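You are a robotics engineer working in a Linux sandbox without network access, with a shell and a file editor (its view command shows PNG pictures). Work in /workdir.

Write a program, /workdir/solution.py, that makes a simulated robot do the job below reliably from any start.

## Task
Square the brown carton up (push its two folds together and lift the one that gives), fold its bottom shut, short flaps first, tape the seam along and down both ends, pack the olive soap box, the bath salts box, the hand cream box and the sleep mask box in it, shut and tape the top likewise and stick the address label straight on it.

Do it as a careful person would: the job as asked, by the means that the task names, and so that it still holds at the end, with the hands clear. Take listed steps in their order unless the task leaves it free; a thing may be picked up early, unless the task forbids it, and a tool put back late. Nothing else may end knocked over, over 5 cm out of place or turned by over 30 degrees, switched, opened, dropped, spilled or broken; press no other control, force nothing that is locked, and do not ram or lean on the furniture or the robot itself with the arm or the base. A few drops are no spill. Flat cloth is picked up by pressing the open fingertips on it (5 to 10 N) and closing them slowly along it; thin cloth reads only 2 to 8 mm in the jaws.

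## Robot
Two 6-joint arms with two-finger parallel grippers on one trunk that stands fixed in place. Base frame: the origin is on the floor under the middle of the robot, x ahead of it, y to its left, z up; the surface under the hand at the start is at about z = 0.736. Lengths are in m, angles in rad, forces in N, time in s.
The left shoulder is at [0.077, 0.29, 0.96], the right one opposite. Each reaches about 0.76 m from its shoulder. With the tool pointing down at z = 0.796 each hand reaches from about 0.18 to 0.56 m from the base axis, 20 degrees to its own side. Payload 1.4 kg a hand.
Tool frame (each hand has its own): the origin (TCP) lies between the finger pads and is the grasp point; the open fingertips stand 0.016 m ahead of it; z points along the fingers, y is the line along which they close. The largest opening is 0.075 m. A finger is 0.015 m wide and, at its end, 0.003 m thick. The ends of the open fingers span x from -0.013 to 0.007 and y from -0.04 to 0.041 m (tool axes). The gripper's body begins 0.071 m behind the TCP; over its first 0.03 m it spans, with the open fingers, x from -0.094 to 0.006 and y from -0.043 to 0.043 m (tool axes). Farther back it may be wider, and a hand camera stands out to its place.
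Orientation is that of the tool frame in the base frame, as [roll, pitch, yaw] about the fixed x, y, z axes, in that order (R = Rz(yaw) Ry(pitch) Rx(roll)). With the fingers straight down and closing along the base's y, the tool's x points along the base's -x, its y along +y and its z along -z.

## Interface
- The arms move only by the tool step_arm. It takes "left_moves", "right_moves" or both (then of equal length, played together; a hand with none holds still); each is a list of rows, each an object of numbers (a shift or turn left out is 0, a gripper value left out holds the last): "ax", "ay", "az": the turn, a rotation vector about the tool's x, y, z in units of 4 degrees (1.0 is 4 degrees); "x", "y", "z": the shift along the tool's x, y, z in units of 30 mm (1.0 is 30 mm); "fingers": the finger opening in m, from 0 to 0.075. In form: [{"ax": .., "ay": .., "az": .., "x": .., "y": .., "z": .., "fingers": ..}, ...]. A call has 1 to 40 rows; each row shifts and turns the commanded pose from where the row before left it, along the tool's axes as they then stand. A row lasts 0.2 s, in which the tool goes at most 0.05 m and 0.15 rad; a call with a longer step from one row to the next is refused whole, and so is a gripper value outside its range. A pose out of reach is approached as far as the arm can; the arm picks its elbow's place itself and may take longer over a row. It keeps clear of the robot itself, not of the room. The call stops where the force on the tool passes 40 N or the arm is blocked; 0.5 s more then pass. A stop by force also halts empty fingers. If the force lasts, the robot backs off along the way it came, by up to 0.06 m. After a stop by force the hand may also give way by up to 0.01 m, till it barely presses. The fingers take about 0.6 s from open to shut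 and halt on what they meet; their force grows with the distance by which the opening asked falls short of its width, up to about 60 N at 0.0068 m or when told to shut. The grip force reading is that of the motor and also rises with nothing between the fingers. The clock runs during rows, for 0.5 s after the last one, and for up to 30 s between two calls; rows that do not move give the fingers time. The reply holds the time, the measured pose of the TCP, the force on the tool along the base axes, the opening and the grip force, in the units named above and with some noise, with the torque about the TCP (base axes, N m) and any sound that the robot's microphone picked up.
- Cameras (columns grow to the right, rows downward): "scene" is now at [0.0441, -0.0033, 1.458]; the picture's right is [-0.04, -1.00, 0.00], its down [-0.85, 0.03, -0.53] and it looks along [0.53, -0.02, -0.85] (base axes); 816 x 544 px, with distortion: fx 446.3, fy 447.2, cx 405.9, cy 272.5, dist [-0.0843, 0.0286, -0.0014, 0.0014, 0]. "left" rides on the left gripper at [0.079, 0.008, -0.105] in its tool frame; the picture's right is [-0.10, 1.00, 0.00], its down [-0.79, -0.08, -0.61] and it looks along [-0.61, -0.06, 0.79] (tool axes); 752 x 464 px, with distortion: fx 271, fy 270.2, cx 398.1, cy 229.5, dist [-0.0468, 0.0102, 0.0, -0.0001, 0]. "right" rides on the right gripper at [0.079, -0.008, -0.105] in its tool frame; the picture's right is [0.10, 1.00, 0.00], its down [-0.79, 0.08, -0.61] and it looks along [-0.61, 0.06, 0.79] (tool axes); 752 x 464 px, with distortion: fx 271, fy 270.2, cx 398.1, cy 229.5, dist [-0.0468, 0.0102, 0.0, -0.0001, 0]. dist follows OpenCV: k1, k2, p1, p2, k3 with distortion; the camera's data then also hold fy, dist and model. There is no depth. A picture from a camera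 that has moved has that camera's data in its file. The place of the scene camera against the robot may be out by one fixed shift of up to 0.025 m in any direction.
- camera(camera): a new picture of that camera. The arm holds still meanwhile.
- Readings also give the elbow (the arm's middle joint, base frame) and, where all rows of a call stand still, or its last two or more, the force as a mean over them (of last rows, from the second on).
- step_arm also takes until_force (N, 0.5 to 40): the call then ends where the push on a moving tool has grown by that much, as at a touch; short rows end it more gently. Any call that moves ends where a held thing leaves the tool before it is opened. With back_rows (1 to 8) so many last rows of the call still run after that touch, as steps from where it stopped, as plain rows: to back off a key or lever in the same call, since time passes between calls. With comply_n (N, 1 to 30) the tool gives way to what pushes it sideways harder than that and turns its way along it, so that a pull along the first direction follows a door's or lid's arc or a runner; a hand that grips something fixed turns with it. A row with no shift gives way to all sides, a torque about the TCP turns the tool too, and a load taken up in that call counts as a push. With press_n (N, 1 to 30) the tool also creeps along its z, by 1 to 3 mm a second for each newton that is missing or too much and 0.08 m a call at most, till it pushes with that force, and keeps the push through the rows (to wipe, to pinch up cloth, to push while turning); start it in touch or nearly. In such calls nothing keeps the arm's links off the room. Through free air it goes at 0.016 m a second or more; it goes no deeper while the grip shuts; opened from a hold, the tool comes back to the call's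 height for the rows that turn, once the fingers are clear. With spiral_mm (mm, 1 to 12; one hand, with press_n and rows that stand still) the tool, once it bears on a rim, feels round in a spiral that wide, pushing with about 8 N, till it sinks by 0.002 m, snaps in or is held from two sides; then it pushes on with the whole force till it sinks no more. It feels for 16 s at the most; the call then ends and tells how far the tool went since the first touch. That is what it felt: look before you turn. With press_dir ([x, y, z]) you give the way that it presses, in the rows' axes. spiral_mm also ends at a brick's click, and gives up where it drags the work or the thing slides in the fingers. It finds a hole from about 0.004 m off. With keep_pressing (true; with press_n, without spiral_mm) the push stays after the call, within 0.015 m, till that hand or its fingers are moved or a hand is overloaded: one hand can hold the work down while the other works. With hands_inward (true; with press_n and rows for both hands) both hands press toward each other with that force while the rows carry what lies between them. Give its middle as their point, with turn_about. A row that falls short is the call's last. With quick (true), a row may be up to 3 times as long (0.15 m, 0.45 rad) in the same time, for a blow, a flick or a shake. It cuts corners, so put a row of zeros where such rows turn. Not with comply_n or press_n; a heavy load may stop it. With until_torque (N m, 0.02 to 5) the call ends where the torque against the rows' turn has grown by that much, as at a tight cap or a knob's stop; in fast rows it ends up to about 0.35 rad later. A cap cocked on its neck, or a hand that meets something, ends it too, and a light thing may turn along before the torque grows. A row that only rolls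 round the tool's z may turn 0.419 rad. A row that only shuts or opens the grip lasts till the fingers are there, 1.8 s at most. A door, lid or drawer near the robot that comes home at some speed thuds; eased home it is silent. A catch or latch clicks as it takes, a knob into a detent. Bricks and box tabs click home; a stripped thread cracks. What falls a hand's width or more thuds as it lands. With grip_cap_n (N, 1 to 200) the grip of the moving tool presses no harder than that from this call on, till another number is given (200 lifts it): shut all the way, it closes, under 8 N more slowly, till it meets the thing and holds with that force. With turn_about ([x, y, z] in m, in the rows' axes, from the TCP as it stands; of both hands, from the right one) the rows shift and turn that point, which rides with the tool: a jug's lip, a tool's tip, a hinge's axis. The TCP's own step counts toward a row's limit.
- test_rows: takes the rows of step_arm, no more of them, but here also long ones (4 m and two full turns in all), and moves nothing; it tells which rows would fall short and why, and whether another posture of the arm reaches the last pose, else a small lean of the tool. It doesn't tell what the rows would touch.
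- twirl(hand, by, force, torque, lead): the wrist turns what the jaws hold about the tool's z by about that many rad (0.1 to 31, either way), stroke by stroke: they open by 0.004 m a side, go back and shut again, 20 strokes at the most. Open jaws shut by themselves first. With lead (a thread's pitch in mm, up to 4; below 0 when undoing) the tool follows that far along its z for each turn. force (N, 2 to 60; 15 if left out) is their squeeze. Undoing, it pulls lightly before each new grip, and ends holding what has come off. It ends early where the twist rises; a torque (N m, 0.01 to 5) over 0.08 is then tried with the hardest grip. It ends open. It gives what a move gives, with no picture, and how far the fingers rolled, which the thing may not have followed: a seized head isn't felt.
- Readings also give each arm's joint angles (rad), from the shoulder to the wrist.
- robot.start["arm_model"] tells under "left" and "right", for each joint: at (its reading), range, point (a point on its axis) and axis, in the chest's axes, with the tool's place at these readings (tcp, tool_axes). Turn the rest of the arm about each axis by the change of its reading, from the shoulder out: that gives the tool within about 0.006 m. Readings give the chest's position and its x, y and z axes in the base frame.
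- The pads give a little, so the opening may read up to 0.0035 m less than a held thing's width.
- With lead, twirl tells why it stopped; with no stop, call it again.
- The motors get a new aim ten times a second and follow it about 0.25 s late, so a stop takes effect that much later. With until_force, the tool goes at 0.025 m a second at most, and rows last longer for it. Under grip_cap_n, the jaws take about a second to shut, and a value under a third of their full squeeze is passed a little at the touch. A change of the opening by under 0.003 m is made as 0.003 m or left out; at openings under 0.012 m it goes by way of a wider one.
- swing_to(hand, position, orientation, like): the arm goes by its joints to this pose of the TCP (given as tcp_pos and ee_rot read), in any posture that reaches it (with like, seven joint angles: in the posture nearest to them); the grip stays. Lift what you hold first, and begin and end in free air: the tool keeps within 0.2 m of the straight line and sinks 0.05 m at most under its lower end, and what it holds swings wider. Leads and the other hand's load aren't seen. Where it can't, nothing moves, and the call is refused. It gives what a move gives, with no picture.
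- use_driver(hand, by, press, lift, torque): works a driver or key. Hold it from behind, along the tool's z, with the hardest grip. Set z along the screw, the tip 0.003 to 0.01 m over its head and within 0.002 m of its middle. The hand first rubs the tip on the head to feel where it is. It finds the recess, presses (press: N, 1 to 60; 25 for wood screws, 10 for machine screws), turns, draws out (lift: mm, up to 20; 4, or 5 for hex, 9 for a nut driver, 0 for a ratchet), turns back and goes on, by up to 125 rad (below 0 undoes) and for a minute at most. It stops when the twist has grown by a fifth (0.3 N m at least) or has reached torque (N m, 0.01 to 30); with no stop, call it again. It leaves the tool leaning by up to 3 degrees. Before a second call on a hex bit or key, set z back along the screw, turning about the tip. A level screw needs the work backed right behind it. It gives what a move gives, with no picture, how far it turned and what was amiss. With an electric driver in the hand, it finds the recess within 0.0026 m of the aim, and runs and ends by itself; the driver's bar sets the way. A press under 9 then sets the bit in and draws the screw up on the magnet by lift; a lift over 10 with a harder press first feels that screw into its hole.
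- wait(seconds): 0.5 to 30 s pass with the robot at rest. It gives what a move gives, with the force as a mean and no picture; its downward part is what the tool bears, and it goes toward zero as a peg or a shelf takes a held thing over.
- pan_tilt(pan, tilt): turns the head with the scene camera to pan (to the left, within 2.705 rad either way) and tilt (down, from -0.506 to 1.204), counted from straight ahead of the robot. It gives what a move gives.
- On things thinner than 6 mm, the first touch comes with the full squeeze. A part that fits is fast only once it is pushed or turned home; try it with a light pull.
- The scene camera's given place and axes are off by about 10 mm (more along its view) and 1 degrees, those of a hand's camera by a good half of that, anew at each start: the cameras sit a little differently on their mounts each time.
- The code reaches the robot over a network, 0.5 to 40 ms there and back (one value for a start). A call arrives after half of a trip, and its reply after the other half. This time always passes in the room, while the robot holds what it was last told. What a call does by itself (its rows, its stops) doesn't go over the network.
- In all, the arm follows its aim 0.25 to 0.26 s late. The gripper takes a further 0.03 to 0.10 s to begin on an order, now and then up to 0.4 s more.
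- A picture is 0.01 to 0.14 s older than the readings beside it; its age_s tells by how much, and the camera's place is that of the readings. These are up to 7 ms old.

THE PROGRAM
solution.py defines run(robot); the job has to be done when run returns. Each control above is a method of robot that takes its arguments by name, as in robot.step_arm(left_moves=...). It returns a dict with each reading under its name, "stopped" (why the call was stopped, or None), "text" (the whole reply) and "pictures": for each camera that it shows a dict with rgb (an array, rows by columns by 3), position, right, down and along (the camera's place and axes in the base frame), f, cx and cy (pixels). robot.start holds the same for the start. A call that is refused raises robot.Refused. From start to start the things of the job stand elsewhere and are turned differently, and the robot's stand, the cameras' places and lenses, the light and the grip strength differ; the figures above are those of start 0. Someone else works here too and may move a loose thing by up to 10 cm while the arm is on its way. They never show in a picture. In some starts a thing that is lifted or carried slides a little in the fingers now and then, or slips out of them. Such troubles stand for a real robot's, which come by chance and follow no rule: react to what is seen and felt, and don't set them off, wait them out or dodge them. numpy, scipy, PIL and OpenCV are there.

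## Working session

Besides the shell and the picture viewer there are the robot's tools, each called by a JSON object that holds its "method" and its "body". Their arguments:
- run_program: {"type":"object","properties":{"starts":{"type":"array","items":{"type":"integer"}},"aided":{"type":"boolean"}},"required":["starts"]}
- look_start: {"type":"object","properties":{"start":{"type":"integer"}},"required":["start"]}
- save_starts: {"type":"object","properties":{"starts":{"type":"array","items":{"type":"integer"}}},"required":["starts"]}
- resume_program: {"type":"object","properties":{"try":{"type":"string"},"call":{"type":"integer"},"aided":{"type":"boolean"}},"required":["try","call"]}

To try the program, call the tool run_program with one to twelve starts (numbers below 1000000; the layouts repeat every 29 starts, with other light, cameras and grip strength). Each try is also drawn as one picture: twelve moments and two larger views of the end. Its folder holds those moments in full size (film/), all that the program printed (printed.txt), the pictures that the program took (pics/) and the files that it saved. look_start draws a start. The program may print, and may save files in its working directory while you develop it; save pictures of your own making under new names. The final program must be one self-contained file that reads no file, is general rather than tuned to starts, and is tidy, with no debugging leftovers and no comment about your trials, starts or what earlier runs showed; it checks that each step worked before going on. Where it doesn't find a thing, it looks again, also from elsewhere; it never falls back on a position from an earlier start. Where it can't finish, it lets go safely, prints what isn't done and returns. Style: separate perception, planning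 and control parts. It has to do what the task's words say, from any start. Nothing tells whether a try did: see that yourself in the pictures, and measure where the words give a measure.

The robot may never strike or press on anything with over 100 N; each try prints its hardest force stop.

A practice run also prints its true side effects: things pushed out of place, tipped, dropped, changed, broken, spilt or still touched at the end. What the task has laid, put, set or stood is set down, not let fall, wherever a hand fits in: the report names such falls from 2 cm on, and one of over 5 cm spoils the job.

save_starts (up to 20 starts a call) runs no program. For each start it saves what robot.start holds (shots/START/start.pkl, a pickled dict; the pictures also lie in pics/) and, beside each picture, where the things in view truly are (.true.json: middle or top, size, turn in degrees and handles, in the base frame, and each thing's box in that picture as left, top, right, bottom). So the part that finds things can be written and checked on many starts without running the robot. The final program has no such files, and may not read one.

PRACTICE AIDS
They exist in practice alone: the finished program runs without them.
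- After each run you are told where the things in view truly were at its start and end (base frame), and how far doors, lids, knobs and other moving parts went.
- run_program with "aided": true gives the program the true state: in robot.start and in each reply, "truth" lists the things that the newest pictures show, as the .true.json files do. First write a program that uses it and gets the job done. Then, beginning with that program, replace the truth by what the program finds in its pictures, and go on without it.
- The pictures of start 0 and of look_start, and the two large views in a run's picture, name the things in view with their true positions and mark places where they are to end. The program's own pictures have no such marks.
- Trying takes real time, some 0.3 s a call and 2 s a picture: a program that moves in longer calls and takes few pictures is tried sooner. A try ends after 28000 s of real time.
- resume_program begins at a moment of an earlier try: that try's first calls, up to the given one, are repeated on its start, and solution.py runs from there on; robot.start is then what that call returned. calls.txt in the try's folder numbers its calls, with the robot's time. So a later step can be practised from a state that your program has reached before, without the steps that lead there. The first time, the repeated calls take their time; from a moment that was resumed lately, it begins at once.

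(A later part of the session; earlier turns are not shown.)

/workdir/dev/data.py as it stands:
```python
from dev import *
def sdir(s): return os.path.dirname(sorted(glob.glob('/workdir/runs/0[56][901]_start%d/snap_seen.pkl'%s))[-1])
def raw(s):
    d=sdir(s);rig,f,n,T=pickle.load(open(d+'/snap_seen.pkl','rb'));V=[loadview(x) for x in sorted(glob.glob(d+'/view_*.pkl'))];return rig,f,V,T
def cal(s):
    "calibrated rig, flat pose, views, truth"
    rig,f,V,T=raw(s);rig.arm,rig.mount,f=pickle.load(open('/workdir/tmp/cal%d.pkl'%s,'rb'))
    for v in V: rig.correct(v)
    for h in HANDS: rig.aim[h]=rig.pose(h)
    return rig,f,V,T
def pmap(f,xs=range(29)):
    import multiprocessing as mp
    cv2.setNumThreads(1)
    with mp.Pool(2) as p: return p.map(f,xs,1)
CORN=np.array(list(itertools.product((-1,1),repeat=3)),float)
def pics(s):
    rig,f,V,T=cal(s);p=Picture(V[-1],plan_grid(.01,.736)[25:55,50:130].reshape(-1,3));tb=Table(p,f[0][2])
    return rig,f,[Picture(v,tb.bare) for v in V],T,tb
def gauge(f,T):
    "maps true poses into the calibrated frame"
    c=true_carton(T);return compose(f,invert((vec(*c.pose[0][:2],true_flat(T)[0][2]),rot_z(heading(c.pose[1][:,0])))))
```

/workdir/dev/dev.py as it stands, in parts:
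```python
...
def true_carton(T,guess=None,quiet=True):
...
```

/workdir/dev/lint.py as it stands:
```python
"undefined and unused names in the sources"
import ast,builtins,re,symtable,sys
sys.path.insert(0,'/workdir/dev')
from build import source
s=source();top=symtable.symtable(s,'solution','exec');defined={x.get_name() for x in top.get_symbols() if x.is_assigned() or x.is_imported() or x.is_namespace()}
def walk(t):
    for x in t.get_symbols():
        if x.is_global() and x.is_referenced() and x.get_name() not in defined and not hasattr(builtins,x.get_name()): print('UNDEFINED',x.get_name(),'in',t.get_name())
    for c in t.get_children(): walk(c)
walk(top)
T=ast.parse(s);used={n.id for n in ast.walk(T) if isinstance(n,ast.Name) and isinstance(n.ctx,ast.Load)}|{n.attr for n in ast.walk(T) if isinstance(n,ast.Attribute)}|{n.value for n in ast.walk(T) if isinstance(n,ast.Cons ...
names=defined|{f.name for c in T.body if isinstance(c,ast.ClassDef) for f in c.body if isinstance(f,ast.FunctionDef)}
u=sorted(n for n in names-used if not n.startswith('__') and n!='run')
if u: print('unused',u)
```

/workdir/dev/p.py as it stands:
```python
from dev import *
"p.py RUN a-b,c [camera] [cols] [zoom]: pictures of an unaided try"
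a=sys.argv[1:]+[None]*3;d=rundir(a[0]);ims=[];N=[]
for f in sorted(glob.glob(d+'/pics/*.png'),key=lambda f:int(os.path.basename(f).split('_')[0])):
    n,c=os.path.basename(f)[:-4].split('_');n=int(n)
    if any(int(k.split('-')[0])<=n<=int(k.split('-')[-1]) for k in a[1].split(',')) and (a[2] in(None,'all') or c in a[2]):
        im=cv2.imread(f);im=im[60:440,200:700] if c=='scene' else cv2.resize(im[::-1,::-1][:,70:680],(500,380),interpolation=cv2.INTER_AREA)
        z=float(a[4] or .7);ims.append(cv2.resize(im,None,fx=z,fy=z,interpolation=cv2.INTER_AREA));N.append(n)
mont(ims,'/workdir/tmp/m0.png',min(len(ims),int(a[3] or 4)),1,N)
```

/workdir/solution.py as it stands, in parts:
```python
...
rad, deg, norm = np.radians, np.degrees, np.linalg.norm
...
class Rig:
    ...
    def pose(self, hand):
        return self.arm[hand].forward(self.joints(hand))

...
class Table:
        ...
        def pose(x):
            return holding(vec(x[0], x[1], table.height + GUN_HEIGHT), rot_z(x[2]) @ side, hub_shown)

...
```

```bash
cd /workdir && ls runs | tail -14; cat dev/aid.py; cat tmp/p.py
```

```text
101_start112
102_start111
103_start113
103_start114
103_start115
103_start116
103_start117
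103_start118
103_start119
103_start120
103_start121
103_start122
103_start123
103_start124
"runs Job steps with logging; truth senses where asked"
import warnings;warnings.simplefilter("ignore")
from feas import *
class Truth(Senses):
    "logs the senses against the truth; saves the pictures for offline work"
    USE=set();G=None
    def true_carton(s,e):
        for g in (e,e.inverted()):
            c=true_carton(s.now,g);c=c.at(compose(s.G,c.pose));c=c if g is e else c.inverted()
            if c.pose[1][:,2]@e.pose[1][:,2]>-.3: break
        return c
    def true(s,n,e,*a):
        if n in('carton','hanging'): return s.true_carton(e)
        if n=='gun': p=compose(s.G,tpose(s.now['red tape gun']));return vec(*p[0][:2],e[0][2]),p[1]
        if n=='label': p=compose(s.G,tpose(s.now['address label']));y0=heading(e[1][:,0]);return p[0],rot_z(y0+wrap(heading(p[1][:,1])-y0,np.pi))
        if n=='box':
            t=s.now[a[0]];p=compose(s.G,tpose(t));y=heading(p[1][:,int(t['size'][1]>t['size'][0])]);y0=heading(e[1][:,0]);return p[0],rot_z(y0+wrap(y-y0,np.pi))
        if n=='gun_grip':
            g=s.now['red tape gun'];P=compose(s.rig.pose('right'),invert(e));c=local(P,place(s.G,g['centre']));d=c-local(P,place(s.G,g['handles'][0]))
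            return compose(invert((c,rot_y(-np.arctan2(d[2],d[0])))),e)
def diff(a,e):
    if isinstance(a,Carton): return '%s th%.0f up%s lo%s'%(diff(a.pose,e.pose),deg(a.angle),*np.round(deg(a.flaps)).astype(int))
    return 'd%s r%s'%(np.round(local(e,a[0])*1000).astype(int),np.round(deg(turn_of(e[1].T@a[1]))).astype(int))
def sq(t): return ' '.join(t.split()).replace('[ ','[')
def logged(s,n,e,a,real,tag=''):
    r=s.rig.robot;n0=r.n;s.now={};got=full=None;look=Rig.look;AG.clear()
    def lk(rig,name='scene'): v=look(rig,name);s.now.update(v.truth);return v
    Rig.look=lk
    try: full=real();got=full[0] if tag and n=='box' else full
    except Unfinished as x:
        if n not in s.USE or tag: raise
        print('   sense',n,'failed:',x)
    finally:
        Rig.look=look
        try: t=s.true(n,got or e,*a) if s.now and s.G else None
        except (KeyError,AttributeError) as x: t=None
        pickle.dump(dict(sense=n,find=bool(tag),expected=e,details=a,true=t,got=got,views=(n0+1,r.n),usual=s.usual),open('sense_%04d.pkl'%r.n,'wb'))
        big=got is None or (t is not None and worst_err(got,t)>.008)
        line=sq('#%d %s%s %s'%(r.n,tag,n,diff(got or t or e,e))+(' FAILED' if got is None else ' ERR '+err(got,t) if t is not None else '')+(' ag%.2f'%AG[-1] if AG else ''))
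        with open('trace.txt','a') as f: print(line,file=f)
        if big or LOUD: print(line)
    return t if n in s.USE and t is not None and not tag else full
LOUD=[];AG=[]
_ag=sol.agreement
def ag(*a): AG.append(_ag(*a));return AG[-1]
sol.agreement=ag
_ts=sol.tape_shares
def ts(*a): r=_ts(*a);print('tape shares',[None if x is None else round(float(x),2) for x in r]);return r
sol.tape_shares=ts
def worst_err(g,t): return .6*norm(rim_points(stacked(g.panels()))-rim_points(stacked(t.panels())),axis=1)[:160].max() if isinstance(g,Carton) else np.dot(apart(g,t),(1,.05))
def wrapsense(n): setattr(Truth,n,lambda s,e,*a:logged(s,n,e,a,lambda:getattr(Senses,n)(s,e,*a)))
def err(g,t): return diff(Carton(g.pose,g.angle-t.angle,g.flaps-t.flaps),t) if isinstance(g,Carton) else diff(g,t)
for n in('carton','hanging','gun','gun_grip','box','label','held_label'): wrapsense(n)
_find=Bench.find
def find(J,name,finder,*places):
    J.rest();n,e={'carton':('carton',J.carton),'tape gun':('gun',J.gun),'label':('label',J.label)}.get(name) or (('box',J.goods[name][0]) if name in GOODS else ('label',finder.keywords['guess']))
    return logged(J.senses,n,e,(name,),lambda:_find(J,name,finder,*places),'find ')
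Bench.find=find
_perf=Job.perform
def perform(s,p):
    if not s.rig.load['left'].source or 1: save(s,'c%d'%s.rig.robot.n,True)
    print('> #%d'%s.rig.robot.n,p.manoeuvre.func.__name__,brief(result(p)),worst(p) if p.ease()<.001 else '');return _perf(s,p)
Job.perform=perform
_call=Rig.call
def call(s,name,**kw):
    "trace of each move to trace.txt"
    r=_call(s,name,**kw)
    if name=='step_arm':
        import traceback
        w=next(('%s:%d'%(fr.name,fr.lineno) for fr in traceback.extract_stack()[::-1] if ('60_moves' in fr.filename or '80_job' in fr.filename) and fr.name!='roll'),'')
        T=s.robot.now;t=''
        try: c=true_carton(T);t='C%s y%.0f z%s th%.0f %s'%(np.round(c.pose[0]*1000).astype(int),deg(heading(c.pose[1][:,0])),np.round(c.pose[1][:,2],2),deg(c.angle),np.round(deg(c.flaps)).astype(int).ravel())
        except Exception: c=None
        with open('trace.txt','a') as f: print(sq('#%d %s %s %s'%(s.robot.n,w,' '.join('%s lag%s P%s w%.1f'%(h[0],np.round(s.lag(h)*1000).astype(int),np.round(s.push(h)).astype(int),s.width(h)*1000) for h in HANDS if h+'_moves' in kw),t)),file=f)
        with open('trace.pkl','ab') as f: pickle.dump(dict(n=s.robot.n,where=w,T=T,aim=dict(s.aim),pose={h:s.pose(h) for h in HANDS},w={h:s.width(h) for h in HANDS},load=dict(s.load),text=r['text'],t=r.get('t')),f)
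    return r
Rig.call=call
def save(J,i,quiet=False):
    r=J.rig.robot;J.rig.robot=None;J.rig.reading={k:v for k,v in J.rig.reading.items() if k!='pictures'}
    pickle.dump((J,r.n,r.T),open('job_%s.pkl'%i,'wb'));J.rig.robot=r
    if not quiet: print('== step',i,'at call',r.n,'t %.0f cpu %.0f'%(J.rig.reading['t'],time.process_time()))
def load(robot,run,i):
    J,robot.n,T=pickle.load(open(rundir(run)+'/job_%s.pkl'%i,'rb'));J.rig.robot=robot;robot.T={**T,**robot.T};J.senses.__dict__.setdefault('gun_home',J.__dict__.get('gun_home'));return J
def quiet():
    "everything goes to log.txt; only troubles are printed"
    import builtins;P=builtins.print
    def pr(*a,**k):
        if 'file' in k: return P(*a,**k)
        t=' '.join(map(str,a))
        with open('log.txt','a') as f: P(t,file=f)
        if t.startswith(('Trouble','UNFIN','The label')): P(t[:130])
    builtins.print=pr
def steps(J,first=0,last=99,attempts=2):
    sol.ATTEMPTS=attempts
    for i,(n,f) in list(enumerate(J.steps()))[first:last+1]:
        if not J.carry_out(n,f):
            for c in CAMERAS: J.rig.look(c)
            save(J,'end');break
        if i==0 and J.rig.robot.T:
            from data import gauge
            J.senses.G=gauge(flat_of(J.carton),J.rig.robot.T)
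        save(J,i+1)
    return J
def fresh(robot): rig=Rig(robot);return Job(rig,Truth(rig))
def quick(robot):
    "a Job as after the survey, from the stored world of this start (0..28)"
    from data import gauge,raw
    s=int(os.getcwd().split('start')[-1]);r0,f,B,g,l,tb,bases=world(s);rig=Rig(robot);rig.arm,rig.mount=r0.arm,r0.mount
    for h in HANDS: rig.anchor(h)
    rig.turn_head(-0.2,1.0)
    J=Job(rig,Truth(rig));J.table,J.carton,J.goods,J.gun,J.label=tb,lying(f,rad(2)),B,g,l;J.senses.table=tb;J.senses.G=gauge(f,raw(s)[3]);J.senses.usual=bases if isinstance(bases,dict) else {}
    J.rest();return J
"p.py RUN_startS a b camera cols zoom [crop]: montage of the pictures of an unaided try"
import sys,glob,os,cv2
sys.path.insert(0,'/workdir/tmp');from mont import mont
d,a,b,cam,cols,z=sys.argv[1:7];x0,y0,x1,y1=map(int,(sys.argv[7] if len(sys.argv)>7 else '0,0,999,999').split(','))
F=[(int(os.path.basename(f).split('_')[0]),f) for c in cam.split(',') for f in glob.glob('/workdir/runs/%s/pics/*_%s.png'%(d,c))]
F=sorted(x for x in F if int(a)<=x[0]<=int(b))
mont([cv2.resize(cv2.imread(f)[y0:y1,x0:x1],None,fx=float(z),fy=float(z),interpolation=cv2.INTER_AREA if float(z)<1 else cv2.INTER_CUBIC) for n,f in F],'/workdir/tmp/m0.png',int(cols),1,[n for n,f in F])
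```

```bash
cd /workdir && cat dev/mk.sh; sed -n 290,328p runs/103_start118/calls.txt | cut -c1-200; cat runs/103_start118/printed.txt
```

```text
#!/bin/bash
{ echo "import sys; sys.path.insert(0,'/workdir/dev')"; echo "from aid import *"; cat; cat <<'X'
def run(robot):
    try: exp(Spy(robot))
    except Unfinished as e: print("UNFINISHED",e)
    finally: robot.pan_tilt(pan=2.6,tilt=-0.5)
X
} > /workdir/solution.py
python3 /workdir/dev/lint.py
290 538.2 s step_arm
291 538.9 s step_arm
292 538.9 s camera
293 539.0 s camera
294 539.0 s camera
295 540.3 s step_arm
296 541.6 s step_arm
297 542.9 s step_arm
298 545.2 s step_arm
299 547.6 s step_arm
300 548.9 s step_arm
301 550.2 s step_arm
302 551.4 s step_arm
303 556.5 s step_arm
304 561.3 s step_arm
305 561.3 s camera
306 561.3 s camera
307 561.4 s camera
308 582.5 s step_arm
309 588.3 s step_arm
310 589.0 s step_arm
311 589.8 s step_arm
312 589.8 s camera
313 589.8 s camera
314 589.9 s camera
315 592.9 s step_arm
316 594.2 s step_arm
317 595.3 s step_arm
318 597.7 s step_arm
319 600.0 s step_arm
320 601.1 s step_arm
321 602.4 s step_arm
322 603.8 s step_arm
323 609.3 s step_arm
324 613.9 s step_arm
325 613.9 s camera
326 614.0 s camera
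327 614.0 s camera
328 618.6 s camera
Trouble with turning the carton over: it does not stand on its bottom.
Trouble with turning the carton over: the right hand has slipped or is caught.
Trouble with turning the carton over: the carton is not to be seen.
Trouble with turning the carton over: the carton is not to be seen.
Trouble with turning the carton over: the carton is not to be seen.
Trouble with turning the carton over: the carton is not to be seen.
Trouble with turning the carton over: the carton is not to be seen.
Trouble with turning the carton over: the carton is not to be seen.
Not done: turning the carton over, packing the olive soap box, packing the bath salts box, packing the hand cream box, packing the sleep mask box, shutting and taping the top, sticking the label on.
```

```bash
cd /workdir && cat src/40_carton.py src/45_senses.py
```

```text
# ======================================================================================
# Perception: the carton, by its outline and its edges
# ======================================================================================

RIM = np.array([(x, 0.0, z) for z in (-1, 1) for x in np.linspace(-0.88, 0.88, 8)]
               + [(x, 0.0, z) for x in (-1, 1) for z in np.linspace(-0.75, 0.75, 4)])
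RIM_STEP = np.where(np.abs(RIM[:, :1]) < 1, 0.25 * X, 0.5 * UP)
RIM_USED = ((RIM[:, 2] > -1) | (np.arange(12)[:, None] < 4)).ravel()       # a crease counts once


def rim_points(boxes, rim=RIM):
    middles, axes, halves = boxes
    return (middles[:, None] + (rim * halves[:, None]) @ axes.transpose(0, 2, 1)).reshape(-1, 3)[RIM_USED]


def depths(view, boxes, pixels):
    """The depth at which the rays through some pixels first meet one of the boxes; infinite if they miss."""
    middles, axes, halves = boxes
    eyes, slopes = (view.pose[0] - middles)[:, None] @ axes, 1 / (view.rays(pixels) @ axes + 1e-12)
    middle, half = -eyes * slopes, halves[:, None] * np.abs(slopes)
    entry, leave = (middle - half).max(2), (middle + half).min(2)
    return np.where((entry < leave) & (leave > 0), entry, np.inf).min(0)


class CartonSight:
    """What one picture says about the carton: where board shows, and where edges do. Off the table, brown says little."""

    EDGE_WORTH = 3.0      # an edge counts as much as so many pixels of outline

    def __init__(self, picture, table):
        self.view, self.open = picture.view, picture.open
        self.misaim = 0.3 if picture.view.name == "scene" else 1.8      # by how many pixels the whole picture may be off
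        self.board = (2 * picture.board() - 1) * (1 - picture.red()) * picture.open
        rays = coarse_rays(self.view)
        backed_by_table = table.inset(self.view.pose[0] + rays * (table.height - self.view.pose[0][2]) / np.minimum(rays[..., 2:], -1e-6)) > 0
        self.evidence = np.minimum(self.board, 0.15 + 0.85 * cv2.resize(np.float32(backed_by_table), self.open.shape[::-1]))
        self.slopes = np.dstack([cv2.Sobel(picture.light, -1, *order) * picture.open / 8 for order in ((1, 0), (0, 1))])

    def edges(self, boxes):
        """The rim points in sight: indices, pixels, steps along the edge, normals, and 1 or -1 by the side that is off the carton."""
        view, points = self.view, rim_points(boxes)
        pixels, depth = view.project(points), local(view.pose, points)[:, 2]
        shown = np.flatnonzero((depth > 0.05) & (sample(self.open, pixels) > 0.5) & (depths(view, boxes, pixels) > depth - 0.008))
        pixels, scale = pixels[shown], view.focal[0] / depth[shown, None]
        steps, faces = (view.project(rim_points(boxes, RIM + by)[shown]) - pixels for by in (RIM_STEP, Y))
        normals = steps[:, ::-1] * (1, -1) / norm(steps, axis=1, keepdims=True)
        off = [np.all([np.isinf(depths(view, boxes, pixels + side * by * scale * normals)) for by in (0.004, 0.014)], 0) for side in (1, -1)]
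        outward = off[0] * 1.0 - off[1]
        return shown, pixels + (outward * np.abs(np.sum(faces * normals, 1)))[:, None] * normals, steps, normals, outward

    def profiles(self, image, pixels, steps, normals, offsets):
        """Across each piece of edge: the values of an image, and the evidence of an edge."""
        spots = pixels[:, None, None] + offsets[:, None, None] * normals[:, None, None] + vec(-0.33, 0, 0.33)[:, None] * steps[:, None, None]
        slopes = sample(self.slopes, spots)
        across = np.sum(slopes * normals[:, None, None], -1) ** 2
        return sample(image, spots).mean(2), self.EDGE_WORTH * ((across / (np.sum(slopes ** 2, -1) + 0.025 ** 2)) ** 2).mean(2)

    def support(self, carton):
        """How well the picture agrees with a carton. Edges that fall on each other count once."""
        _, pixels, steps, normals, _ = self.edges(stacked(carton.panels()))
        edge = self.profiles(self.evidence, pixels, steps, normals, np.arange(-2.0, 2.1))[1].max(1) - 0.3 * self.EDGE_WORTH
        lengths, offsets = norm(steps, axis=1), pixels - pixels[:, None]
        overlaps = np.clip((lengths + lengths[:, None]) / 2 - norm(offsets, axis=2), 0, np.minimum(lengths, lengths[:, None]))
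        lengths *= lengths / np.sum(overlaps * (np.abs(np.sum(offsets * normals[:, None], 2)) < 4) * (normals @ normals.T) ** 4, 1)
        return (covered(self.view, self.evidence, list(map(corners, carton.panels()))) + 3 * edge @ lengths) * self.weight(carton)

    def weight(self, carton):
        return max(norm(self.view.pose[0] - carton.pose[0]), 0.15) / self.view.focal[0] / 0.025

    def linearised(self, carton, varied, reach):
        """How each rim point in sight moves across its edge with the carton and with the camera's aim, and its scores up to `reach` either way."""
        shown, pixels, steps, normals, outward = self.edges(stacked(carton.panels()))
        places = np.array([self.view.project(rim_points(stacked(one.panels()))[shown]) for one in [carton] + varied])
        board, edge = self.profiles(self.evidence, pixels, steps, normals, np.arange(-reach, reach + 1.0))
        scores = outward[:, None] * (np.cumsum(board, 1) - board / 2) + ndimage.gaussian_filter1d(edge, 0.7 + reach / 30, 1)
        return (100 * np.sum((places[1:] - places[0]) * normals, 2).T, normals * self.misaim,
                scores * norm(steps, axis=1, keepdims=True) * self.weight(carton))


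def doubts(across=0.015, height=0.001, tilt=0.7, yaw=5.0, angle=3.0, flaps=8.0):
    """How far a carton may be from what is expected of it; the angles are given in degrees."""
    return np.r_[across, across, height, rad([tilt, tilt, yaw, angle]), rad(flaps) * np.ones(4)]


def fit_carton(sights, expected, doubt, anchor=lambda carton: carton.wall(NEAR)):
    """The carton near an expected one that agrees best with the sights. The doubts about its pose are those of the frame anchor(carton)."""
    rng, (point, axes) = np.random.default_rng(0), anchor(expected)
    z, misaims = np.zeros(len(doubt)), np.zeros(2 * len(sights))

    def varied(z):
        x = z * doubt
        carton = Carton(expected.pose, expected.angle + x[6], expected.flaps + np.outer((1, 0), x[7:]))
        return carton.moved(anchor(carton), (point + x[:3], turn(x[3:6]) @ axes))

    for spread, reach in ((1.3, 45), (0.7, 25), (0.3, 12), (0.12, 6)):
        carton, neighbours = varied(z), [varied(z + 0.01 * step) for step in np.eye(len(z))]
        motions, slips, scores = zip(*(sight.linearised(carton, neighbours, reach) for sight in sights))
        motions, scores, middle = np.c_[np.vstack(motions), block_diag(*slips)], np.vstack(scores), np.r_[z, misaims]
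        covariance, rows = spread ** 2 * np.eye(len(middle)), np.arange(len(scores)) * (2 * reach + 1)
        for _ in range(14):
            brood = rng.multivariate_normal(middle, covariance, 240)
            part, whole = np.modf(np.clip((brood - np.r_[z, 0 * misaims]) @ motions.T + reach, 0, 2 * reach - 0.01) + rows)
            totals = np.sum(scores.take(whole.astype(int)) * (1 - part) + scores.take(whole.astype(int) + 1) * part, 1)
            steps = brood[np.argsort(2 * np.sum(brood ** 2, 1) - totals)[:30]] - middle
            middle, covariance = middle + steps.mean(0), 0.3 * covariance + 0.7 * steps.T @ steps / len(steps)
        z, misaims = np.split(middle, [len(z)])
    return varied(z)


def support(sights, carton):
    return sum(sight.support(carton) for sight in sights)


def agreement(sights, carton):
    """The share of a carton's outline that has board inside it, and an edge or something else outside."""
    sums = np.zeros(2)
    for sight in sights:
        _, pixels, steps, normals, outward = sight.edges(stacked(carton.panels()))
        board, edge = sight.profiles(sight.board, pixels, steps, normals * outward[:, None], np.linspace(-0.26, 0.26, 7) / sight.weight(carton))
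        ends = np.maximum(1 - board[:, -1], 2 * edge[:, 2:-2].max(1) / sight.EDGE_WORTH) * np.maximum(board[:, 0], 0) / 2
        weights = np.abs(outward) * norm(steps, axis=1) * sight.weight(carton)
        sums += weights @ ends, weights.sum()
    return sums[0] / (sums[1] + 1)


def scan_flaps(sights, carton):
    """The carton with each upper flap at the angle, of all at which it can rest, that the sights support best."""
    shut = carton.folded(range(4), 90)
    if carton.flaps[UPPER].min() > rad(20) and not carton.shut(UPPER):
        if carton.flaps[UPPER, list(SIDES)].mean() > rad(60) or support(sights, shut) > support(sights, carton):
            return shut
    for wall in SIDES + ENDS:
        now = deg(carton.flaps[UPPER, wall])
        if wall in SIDES or carton.flaps[UPPER, list(SIDES)].max() < 1:
            angles = [now] + [angle for angle in (*range(-21, 60 if wall in SIDES else 85, 7), 90) if abs(angle - now) > 14]
            carton = carton.folded([wall], max(angles, key=lambda angle: support(sights, carton.folded([wall], angle)) + 15 * (angle == now)))
    return carton


def place_carton(sights, carton, reach):
    """The carton shifted and turned on the table to where its rough outline covers the most board; it may first leap so far."""
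    points = local(carton.pose, np.vstack([corners(panel) for panel in carton.panels()]))
    points, weights = points[ConvexHull(points).vertices], [sight.weight(carton) ** 2 for sight in sights]

    def pose(x):
        return carton.pose[0] + (x[0], x[1], 0.0), rot_z(x[2]) @ carton.pose[1]

    def cover(x):
        return 0.003 * sum(weight * covered(sight.view, sight.evidence, [place(pose(x), points)]) for sight, weight in zip(sights, weights))

    start = max(itertools.product(*(np.linspace(-most, most, 1 + 2 * int(reach / 0.08)) for most in (reach, 1.5 * reach, 4 * reach))), key=cover)
    return carton.at(pose(search(cover, start, (0.06, 0.06, 0.36), np.inf, 20, 1)[0]))


def find_carton(sights, guesses, doubt):
    """The carton at rest: as the first guess has it if that agrees with the sights, else as the best of them has it; or None."""
    def fitted(carton):
        for _ in range(2):
            carton = fit_carton(sights, carton, doubt(carton))
            scanned = scan_flaps(sights, carton) if carton.stands() else carton
            if np.abs(scanned.flaps - carton.flaps).max() < 0.01:
                return carton
            carton = scanned
        return fit_carton(sights, carton, doubt(carton))

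    carton = fitted(guesses[0])
    for reach, enough in ((0.0, 0.75), (0.33, 0.55)):
        if agreement(sights, carton) < enough:
            carton = max([carton] + [fitted(place_carton(sights, guess, reach)) for guess in guesses], key=partial(support, sights))
    return carton if agreement(sights, carton) > 0.5 else None


def tape_shares(pictures, carton):
    """How much of the right end's strip, of the seam and of the left end's strip is taped; None for what is not in sight."""
    down, along = np.linspace(0.04, 0.015, 6), np.linspace(-0.1, 0.1, 21)
    shares = []
    for normal, line in ((X, [(END, 0.0, z) for z in down]), (UP, [(x, 0.0, TOP) for x in along]), (-X, [(-END, 0.0, z) for z in down])):
        points = place(carton.pose, np.array(line)[:, None] + np.outer((-0.008, 0.008, -0.045, 0.045), Y))
        worths = [unit(local(carton.pose, picture.view.pose[0]) - line[0]) @ normal * sample(picture.open, picture.view.project(points)).min()
                  for picture in pictures]
        best, asides = pictures[np.argmax(worths)], vec(-0.015, 0.0, 0.015)[:, None, None, None] * carton.pose[1][:, 1]
        colours = sample(np.dstack([best.light / 0.075, best.warm / 0.12, best.green / 0.035]), best.view.project(points + asides))
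        unlike = norm(colours[:, :, :2] - colours[:, :, 2:].mean(2, keepdims=True), axis=3)
        shares.append(np.mean(unlike > 1, (1, 2)).max() if max(worths) > 0.2 else None)
    return shares


# ======================================================================================
# Perception: looking at the work
# ======================================================================================

CAMERAS = ("scene",) + HANDS


def near(seen, expected, name):
    """A pose that was seen, unless the thing has been moved."""
    if np.max(np.divide(apart(found(seen, name), expected), (0.035, 0.3))) > 1:
        raise Unfinished("the %s is not where it was" % name)
    return seen


def doubts_at_rest(carton):
    rigid = carton.shut(LOWER) or carton.flaps[UPPER, LEFT] > 0.9
    untouched = carton.shut(LOWER) & (carton.flaps[UPPER] == 0)
    return doubts(height=0.0002 if untouched.all() else 0.001, angle=1.2 if rigid else 6,
                  flaps=8 * ~untouched if carton.stands() and not carton.shut(UPPER) else 2)


class Senses:
    """Takes pictures and finds in them how a thing differs from what is expected of it."""

    def __init__(self, rig):
        self.rig, self.table, self.usual, self.gun_home = rig, None, {}, None

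    def picture(self, view):
        return Picture(view, self.table.bare, self.usual.get(view.name))

    def pictures(self, *cameras):
        cameras = cameras or [camera for camera in CAMERAS if camera == "scene" or not len(self.rig.load[camera].balls)]
        return [self.picture(self.rig.look(camera)) for camera in cameras]

    def sights(self, pictures):
        return [CartonSight(picture, self.table) for picture in pictures]

    def lags(self, expected):
        """Where the hands are, less where they were aimed."""
        return {hand: self.rig.lag(hand) for hand in expected}

    def carton(self, expected):
        """The carton on the table."""
        sights = self.sights(self.pictures())
        carton = fit_carton(sights, expected, doubts_at_rest(expected))
        near(carton.wall(NEAR) if agreement(sights, carton) > 0.45 else None, expected.wall(NEAR), "carton")
        return carton

    def hanging(self, expected):
        """The carton as it hangs by its left flap."""
        sights = self.sights(self.pictures("scene", "left"))
        carton = fit_carton(sights, expected, doubts(0.006, 0.006, 6, 6, 10, (1, 1, 1, 6)), lambda carton: carton.flap(LEFT))
        return found(carton if agreement(sights, carton) > 0.5 else None, "carton in the hand")

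    def gun(self, expected):
        """The tape gun, about to be taken; where it lies the first time is its home."""
        gun = near(find_gun(self.pictures("scene", "right"), self.table), expected, "tape gun")
        self.gun_home = self.gun_home or gun
        return gun

    def gun_grip(self, expected):
        return found(find_gun_grip(self.pictures(*CAMERAS), self.rig.pose("right"), expected), "tape gun in the hand")

    def box(self, expected, name, half, hand, may_be_hidden=False):
        box = find_goods(name, self.pictures("scene", hand), self.table, (expected, half), False)
        return expected if may_be_hidden and not box else near(found(box, name)[0], expected, name)

    def label(self, expected):
        return near(fit_label(self.pictures("scene", "left"), expected), expected, "label")

    def held_label(self, expected):
        return fit_label(self.pictures("scene"), expected, (0.004, 0.004, 0.004, 0.1)) or expected

    def calibrate(self, views, flat):
        """Find the robot's errors from views of the flat carton, and give that's true pose."""
        own = [[view for view in views if view.name == hand] for hand in HANDS]
        tips = [(mine[0], pixels) for mine, pixels in zip(own, map(find_fingertips, own)) if pixels is not None]
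        for reaches in ((50, 50, 35, 20, 10, 5, 3, 3), (10, 5, 3, 3)):
            sightings = [pair for pair in ((view, sight_flat_carton(view, flat, reaches)) for view in views) if pair[1]]
            if min(sum(view.name == hand for view, _ in sightings) for hand in HANDS) < 4:
                raise Unfinished("the hands' cameras do not see the flat carton")
            flat, misfit = calibrate(self.rig, flat, sightings, tips)
            for view in views:
                self.rig.correct(view)
        self.rig.aim = {hand: self.rig.pose(hand) for hand in HANDS}
        if misfit > 6:
            raise Unfinished("the views of the flat carton do not agree")
        return flat
```

```bash
cd /workdir && cat src/05_things.py
```

```text
# ======================================================================================
# The things' models
# ======================================================================================

LONG, SHORT, BOARD = 0.22, 0.16, 0.004        # the carton's inner length and width, its board
FLAP = 0.081
LONG_HINGE, SHORT_HINGE = 0.0505, 0.0465      # from the middle of the walls to the flaps' creases
INSET = 0.003                                 # of a flap's side from its wall's corner
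NEAR, RIGHT, FAR, LEFT = range(4)             # the walls of the standing carton
ENDS, SIDES = (LEFT, RIGHT), (NEAR, FAR)
END_WALL, SIDE_WALL = dict(zip(HANDS, ENDS)), dict(zip(HANDS, SIDES))
UPPER, LOWER = range(2)
SQUARE = np.pi / 2
FLAT_HALF = vec((LONG + SHORT) / 2, LONG_HINGE + FLAP, 0.007)
END, TOP = LONG / 2 + BOARD, LONG_HINGE + BOARD / 2   # the outer faces of the shut carton, from its middle


class Carton:
    """Four hinged walls round the z axis, the long ones along x, with a flap at either end of each.

    `angle` is that of the near left corner. A flap is at 0 in line with its wall and at SQUARE when shut."""

    def __init__(self, pose, angle=SQUARE, flaps=None):
        self.pose, self.angle, self._walls, self._panels = pose, angle, {}, None
        self.flaps = np.zeros((2, 4)) if flaps is None else np.array(flaps, float)

    def wall(self, wall):
        """A wall's frame: in the middle of its board, x along it, y inward and z along the carton's axis."""
        if wall not in self._walls:
            slant = vec(np.cos(self.angle), np.sin(self.angle), 0.0)
            middle = (-SHORT * slant, LONG * X, SHORT * slant, -LONG * X)[wall] / 2
            R = rot_z(np.pi * (wall // 2) + self.angle * (wall % 2))
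            self._walls[wall] = compose(self.pose, (middle - BOARD / 2 * R[:, 1], R))
        return self._walls[wall]

    def flap(self, wall, end=UPPER, angle=None):
        """A flap's frame: in the middle of its crease, x along that, y inward and z to its free edge."""
        angle = self.flaps[end, wall] if angle is None else angle
        R = rot_y(np.pi * end)
        return compose(self.wall(wall), ((LONG_HINGE, SHORT_HINGE)[wall % 2] * R[:, 2], R @ rot_x(-angle)))

    def panels(self, but=()):
        """The walls, the upper flaps and the lower flaps, as boxes: pose and half sizes. `but` leaves out upper flaps."""
        if not self._panels:
            halves = [vec((LONG, SHORT)[wall % 2] / 2, BOARD / 2, (LONG_HINGE, SHORT_HINGE)[wall % 2]) for wall in range(4)]
            self._panels = [(self.wall(wall), halves[wall]) for wall in range(4)] + [
                (backed(self.flap(wall, end), -FLAP / 2), vec(halves[wall][0] - INSET, BOARD / 2, FLAP / 2))
                for end in (UPPER, LOWER) for wall in range(4)]
        return [panel for index, panel in enumerate(self._panels) if index - 4 not in but]

    def bounds(self):
        """The box round it all."""
        points = local(self.pose, np.vstack([corners(panel) for panel in self.panels()]))
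        return (place(self.pose, (points.max(0) + points.min(0)) / 2), self.pose[1]), np.ptp(points, axis=0) / 2

    def footing(self, height):
        """The level pose under its middle."""
        return vec(*self.pose[0][:2], height), rot_z(heading(self.pose[1][:, 0]))

    def stands(self):
        return self.pose[1][2, 2] > 0.9

    def shut(self, end):
        return self.flaps[end, list(SIDES)].min() > rad(78)

    def at(self, pose):
        return Carton(pose, self.angle, self.flaps)

    def moved(self, source, target):
        """The carton moved so that a frame that is fixed to it comes from one pose to another."""
        return self.at(compose(target, compose(invert(source), self.pose)))

    def folded(self, walls, degrees):
        """The carton with some upper flaps at other angles."""
        flaps = self.flaps.copy()
        flaps[UPPER, list(walls)] = rad(degrees)
        return Carton(self.pose, self.angle, flaps)

    def inverted(self):
        """The same carton, described with its other end as the upper one."""
        return Carton((self.pose[0], self.pose[1] @ rot_x(np.pi)), np.pi - self.angle, self.flaps[::-1, [FAR, RIGHT, NEAR, LEFT]])


def lying(flat, angle):
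    """The carton opened by an angle from flat, still on the same long wall."""
    return Carton(compose(flat, (vec(np.cos(angle) - 1, 0.0, np.sin(angle)) * SHORT / 2 + BOARD * UP, rot_x(SQUARE))), angle)


def flat_of(carton):
    """The pose that the lying carton has when it is flat."""
    R = rot_z(heading(carton.pose[1][:, 0]))
    return carton.wall(NEAR)[0] + R @ (SHORT / 2, 0.0, -BOARD / 2), R


def ways_to_rest(carton, height, righted):
    """How else the carton may have come to rest at its place. On its flaps it has the same outline as on its bottom, once `righted`."""
    spot = carton.footing(height)
    standing = Carton(above(spot, LONG_HINGE + FLAP))
    if not (carton.shut(UPPER) or carton.shut(LOWER)):
        return [lying(spot, rad(angle)) for angle in (2, 26, 60)] + [Carton(standing.pose, rad(angle)) for angle in (55, 82)]
    standing = standing.folded(range(4), 90)
    return [standing.at(compose(spot, ((SHORT / 2 + BOARD) * UP, rot_x(-SQUARE)))), standing.inverted().at(above(spot, TOP)) if righted else standing]


CORNERS = np.array(list(itertools.product((-1.0, 1.0), repeat=3)))
GOODS = ("olive soap box", "bath salts box", "hand cream box", "sleep mask box")
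USUAL_HALF = dict(zip(GOODS, np.array([(75, 48, 30), (70, 45, 40), (85, 34, 30), (75, 50, 26)]) / 2000))
LABEL_HALF = vec(0.057, 0.038, 0.0)           # x along the label, from its free end to its feeder
FEEDER = (vec(0.026, 0.0, -0.0375), np.eye(3)), vec(0.059, 0.06, 0.0375)


def corners(box):
    return place(box[0], CORNERS * box[1])


def stacked(boxes):
    return tuple(np.array(part) for part in zip(*[(pose[0], pose[1], half) for pose, half in boxes]))


def within_frame(pose, boxes):
    """Boxes given in a pose's frame, in the outer frame."""
    return [(compose(pose, own), half) for own, half in boxes]


def drum(x, y, radius, *heights):
    angles = np.linspace(0, 2 * np.pi, 16, endpoint=False)
    return np.array([(x + radius * np.cos(a), y + radius * np.sin(a), z) for z in heights for a in angles])


# The tape gun: x from its handle to its roller, z along the roll's axis and up when it lies on its plate.
GUN_HEIGHT, GUN_WEIGHT = 0.029, 4.3
ROLL, ROLLER, GUN_CENTRE = vec(0.04, 0.01, 0.0), vec(0.141, -0.05, 0.0), vec(0.026, 0.0, -0.01)
HANDLE = (vec(-0.09, -0.018, 0.0), np.eye(3)), vec(0.063, 0.011, 0.015)
GUN_BOXES = [HANDLE, ((ROLL, np.eye(3)), vec(0.048, 0.048, 0.029)), ((vec(0.115, -0.035, 0.0), rot_z(-0.5)), vec(0.042, 0.018, 0.029))]
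GUN_ROOM = (vec(0.0, -0.02, 0.0), np.eye(3)), vec(0.16, 0.085, GUN_HEIGHT)
GUN_BALLS = np.array([(x, -0.018, 0.0, 0.018) for x in (-0.14, -0.115, -0.09, -0.04)]
                     + [(0.04 + 0.028 * np.cos(a), 0.01 + 0.028 * np.sin(a), 0.0, 0.029) for a in np.arange(6) * np.pi / 3]
                     + [(x, y, z, 0.015) for x, y in ((0.141, -0.05), (0.11, -0.033)) for z in (-0.014, 0.014)])
GUN_FEET = drum(0.03, 0.0, 0.05, 0.0)[::4]
GUN_PARTS = {"handle": corners(HANDLE), "roll": drum(0.04, 0.01, 0.0527, -0.024, 0.024), "hub": drum(0.04, 0.01, 0.036, 0.024),
             "plate": np.array([(x, y, -GUN_HEIGHT) for x, y in ((-0.037, -0.033), (0.145, -0.052), (0.072, 0.024), (-0.037, 0.024))]),
             "roll beside plate": drum(0.04, 0.01, 0.0527, -0.024)[1:8]}
ABOUT_HANDLE = 2 * HANDLE[0][0] * Y, rot_x(np.pi)      # the half turn that leaves the handle where it is
```

```bash
cd /workdir && cp solution.py keep/solution_103.py; cat dev/feas.py | head -70; bash dev/mk.sh <<'E'
def exp(robot):
    robot.camera(camera='scene');robot.camera(camera='left');robot.camera(camera='right')
    c=true_carton(robot.T);print(np.round(c.pose[0],3),np.round(c.pose[1],2),deg(c.angle),np.round(deg(c.flaps)))
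E
```

```text
from dev import *
import time
from data import pmap
from wmap import world,wmap
def W(s):
    rig,f,B,g,l,tb,_=world(s);rig.load={h:Load() for h in HANDS};return rig,f,B,g,l,tb
NAMES='J1 J2 J3 J4 J5 J6 reach things self table work'.split()
def worst(plan,n=2):
    "the tightest places of a plan"
    import traceback
    R=sol.Rehearsal;tags={};r0,m0=R.reach,R.mind
    def where(): return next(('%s:%d'%(fr.name,fr.lineno) for fr in traceback.extract_stack()[::-1] if '60_moves' in fr.filename and fr.name!='roll'),'')
    def reach(s,poses,parts=1): tags[len(s.eases)]=(where(),[h[0]+'.'+k for h in poses for k in NAMES]+['arms']);r0(s,poses,parts)
    def mind(s,*e): tags[len(s.eases)]=(where(),['fit']+['foot']*20);m0(s,*e)
    R.reach,R.mind=reach,mind
    try: E=plan.rehearse().eases
    finally: R.reach,R.mind=r0,m0
    L=sorted((e.min(),tags[i][0]+' '+tags[i][1][e.argmin()]) for i,e in enumerate(E));o={}
    for e,t in L: o.setdefault(t,e)
    return ', '.join('%.0f %s'%(e*1000,t) for t,e in list(o.items())[:n] if e<.004 or t==L[0][1])
def xy(p): return '(%.2f %.2f %.0f)'%(*p[0][:2],deg(heading(p[1][:,0])))
def result(plan): return plan.manoeuvre(Rehearsal(plan.space,plan.chosen,plan.seen,plan.memory))
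def solve(rig,tb,boxes,*ms,**k):
    t=time.process_time();p=best_plan(Space(rig,tb,boxes),ms,**k);p.t=time.process_time()-t;p.txt='%s [%.0fs]'%(worst(p),p.t);return p
def brief(r):
    try: return xy(r.pose if isinstance(r,Carton) else r[0] if isinstance(r[0],tuple) else r)
    except Exception: return ''
def pairs(plan,n=4):
    "the tightest ball-work pairs"
    R=sol.Rehearsal;r0=R.room;L={}
    def room(s,h,pose):
        o=r0(s,h,pose);c,r=o[1][0];k=len(s.loads[h].balls);g=box_gaps(s.work,c)-r
        for b,i in zip(*np.nonzero(g<.004)):
            i2=i-k
            if i2>=0 and not(i2<20 and FINGER_BALLS[i2%10,2]>-.02): L[int(i2),int(b)]=min(L.get((i2,b),1),g[b,i])
        return o
    R.room=room
    try: plan.rehearse()
    finally: R.room=r0
    return ['ball%d box%d %.0f'%(*k,v*1000) for k,v in sorted(L.items(),key=lambda t:t[1])[:n]]
```

{"method": "resume_program", "body": {"try": "103_start118", "call": 318, "aided": true}}

```text
start 118: the program ran to its end; ended at 601 s after 4 calls; force stops 0; side effects: supply carton right is still touched; supply carton left is still touched; picture: runs/104_start118/film.png
truly, at the start (base frame, m): brown carton middle [0.534, -0.117, 0.742], turned -97.0 degrees; olive soap box middle [0.438, 0.153, 0.756], turned 140.0 degrees; brown carton inside top [0.489, -0.112, 0.824], turned -97.0 degrees; bath salts box middle [0.462, 0.265, 0.761], turned -42.0 degrees; hand cream box middle [0.529, 0.102, 0.756], turned -77.0 degrees; sleep mask box middle [0.625, 0.31, 0.754], turned -54.0 degrees; address label middle [0.644, 0.173, 0.816], turned -111.0 degrees; brown carton front bottom flap middle [0.443, -0.106, 0.742], turned to 0.0 degrees (shut 90.0, open 0.0); brown carton left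 bottom flap middle [0.451, -0.077, 0.749], turned to 0.0 degrees (shut 90.0, open 0.0); brown carton back bottom flap middle [0.423, -0.265, 0.752], turned to 0.0 degrees (shut 90.0, open 0.0); brown carton right bottom flap middle [0.423, -0.295, 0.745], turned to -0.0 degrees (shut 90.0, open 0.0); brown carton left wall middle [0.537, -0.087, 0.749], turned to 2.0 degrees (shut 90.0, open 0.0); brown carton back wall middle [0.514, -0.276, 0.752], turned to 178.0 degrees (shut 90.0, open 0.0); twine spool middle [0.523, 0.396, 0.783], turned -86.0 degrees; brown carton left top flap middle [0.624, -0.098, 0.749], turned to 0.0 degrees (shut 90.0, open 0.0); brown carton front top flap middle [0.624, -0.129, 0.742], turned to 0.0 degrees (shut 90.0, open 0.0)
truly, at the end (base frame, m): brown carton middle [0.51, -0.126, 0.789], turned -95.0 degrees; hand cream box middle [0.529, 0.102, 0.756], turned -77.0 degrees; address label middle [0.644, 0.173, 0.816], turned -111.0 degrees; brown carton left wall middle [0.459, -0.013, 0.845], turned to 87.8 degrees (shut 90.0, open 0.0); brown carton right wall middle [0.44, -0.236, 0.843], turned to 87.8 degrees (shut 90.0, open 0.0); brown carton right top flap middle [0.498, -0.241, 0.908], turned to 0.4 degrees (shut 90.0, open 0.0); brown carton left top flap middle [0.517, -0.018, 0.909], turned to -0.2 degrees (shut 90.0, open 0.0); brown carton right bottom flap middle [0.411, -0.192, 0.809], turned to 89.9 degrees (shut 90.0, open 0.0); brown carton back wall middle [0.388, -0.122, 0.898], turned to 92.2 degrees (shut 90.0, open 0.0); brown carton back top flap middle [0.449, -0.128, 0.966], turned to 0.1 degrees (shut 90.0, open 0.0); brown carton back bottom flap middle [0.385, -0.121, 0.834], turned to 90.2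 degrees (shut 90.0, open 0.0); brown carton front bottom flap middle [0.446, -0.12, 0.779], turned to 90.2 degrees (shut 90.0, open 0.0); label feeder middle [0.668, 0.164, 0.778], turned -111.0 degrees
truly, parts that move: brown carton front bottom flap turns from 90 (shut) to 0 (open) degrees: 0 at the start, -3.6 to 90.3 on the way, 90.2 at the end; brown carton left bottom flap turns from 90 (shut) to 0 (open) degrees: 0 at the start, -40.3 to 132 on the way, 89.9 at the end; brown carton back bottom flap turns from 90 (shut) to 0 (open) degrees: 0 at the start, -1.4 to 90.3 on the way, 90.2 at the end; brown carton right bottom flap turns from 90 (shut) to 0 (open) degrees: -0 at the start, -5.6 to 132.2 on the way, 89.9 at the end; brown carton left wall turns from 90 (shut) to 0 (open) degrees: 2 at the start, 2 to 131.3 on the way, 87.8 at the end; brown carton back wall turns from 90 (shut) to 0 (open) degrees: 178 at the start, 48.7 to 178 on the way, 92.2 at the end; brown carton left top flap turns from 90 (shut) to 0 (open) degrees: 0 at the start, -0.9 to 0 on the way, -0.2 at the end; brown carton front top flap turns from 90 (shut) to 0 (open) degrees: 0 at the start, -0.2 to 4.8 on the way, 1.4 at the end
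[ 0.446 -0.124  0.846] [[-0.09 -0.65 -0.76]
 [-1.    0.05  0.07]
 [-0.01  0.76 -0.65]] 87.8 [[90. 90. 90. 90.]
 [ 1.  0.  0. -0.]]
```

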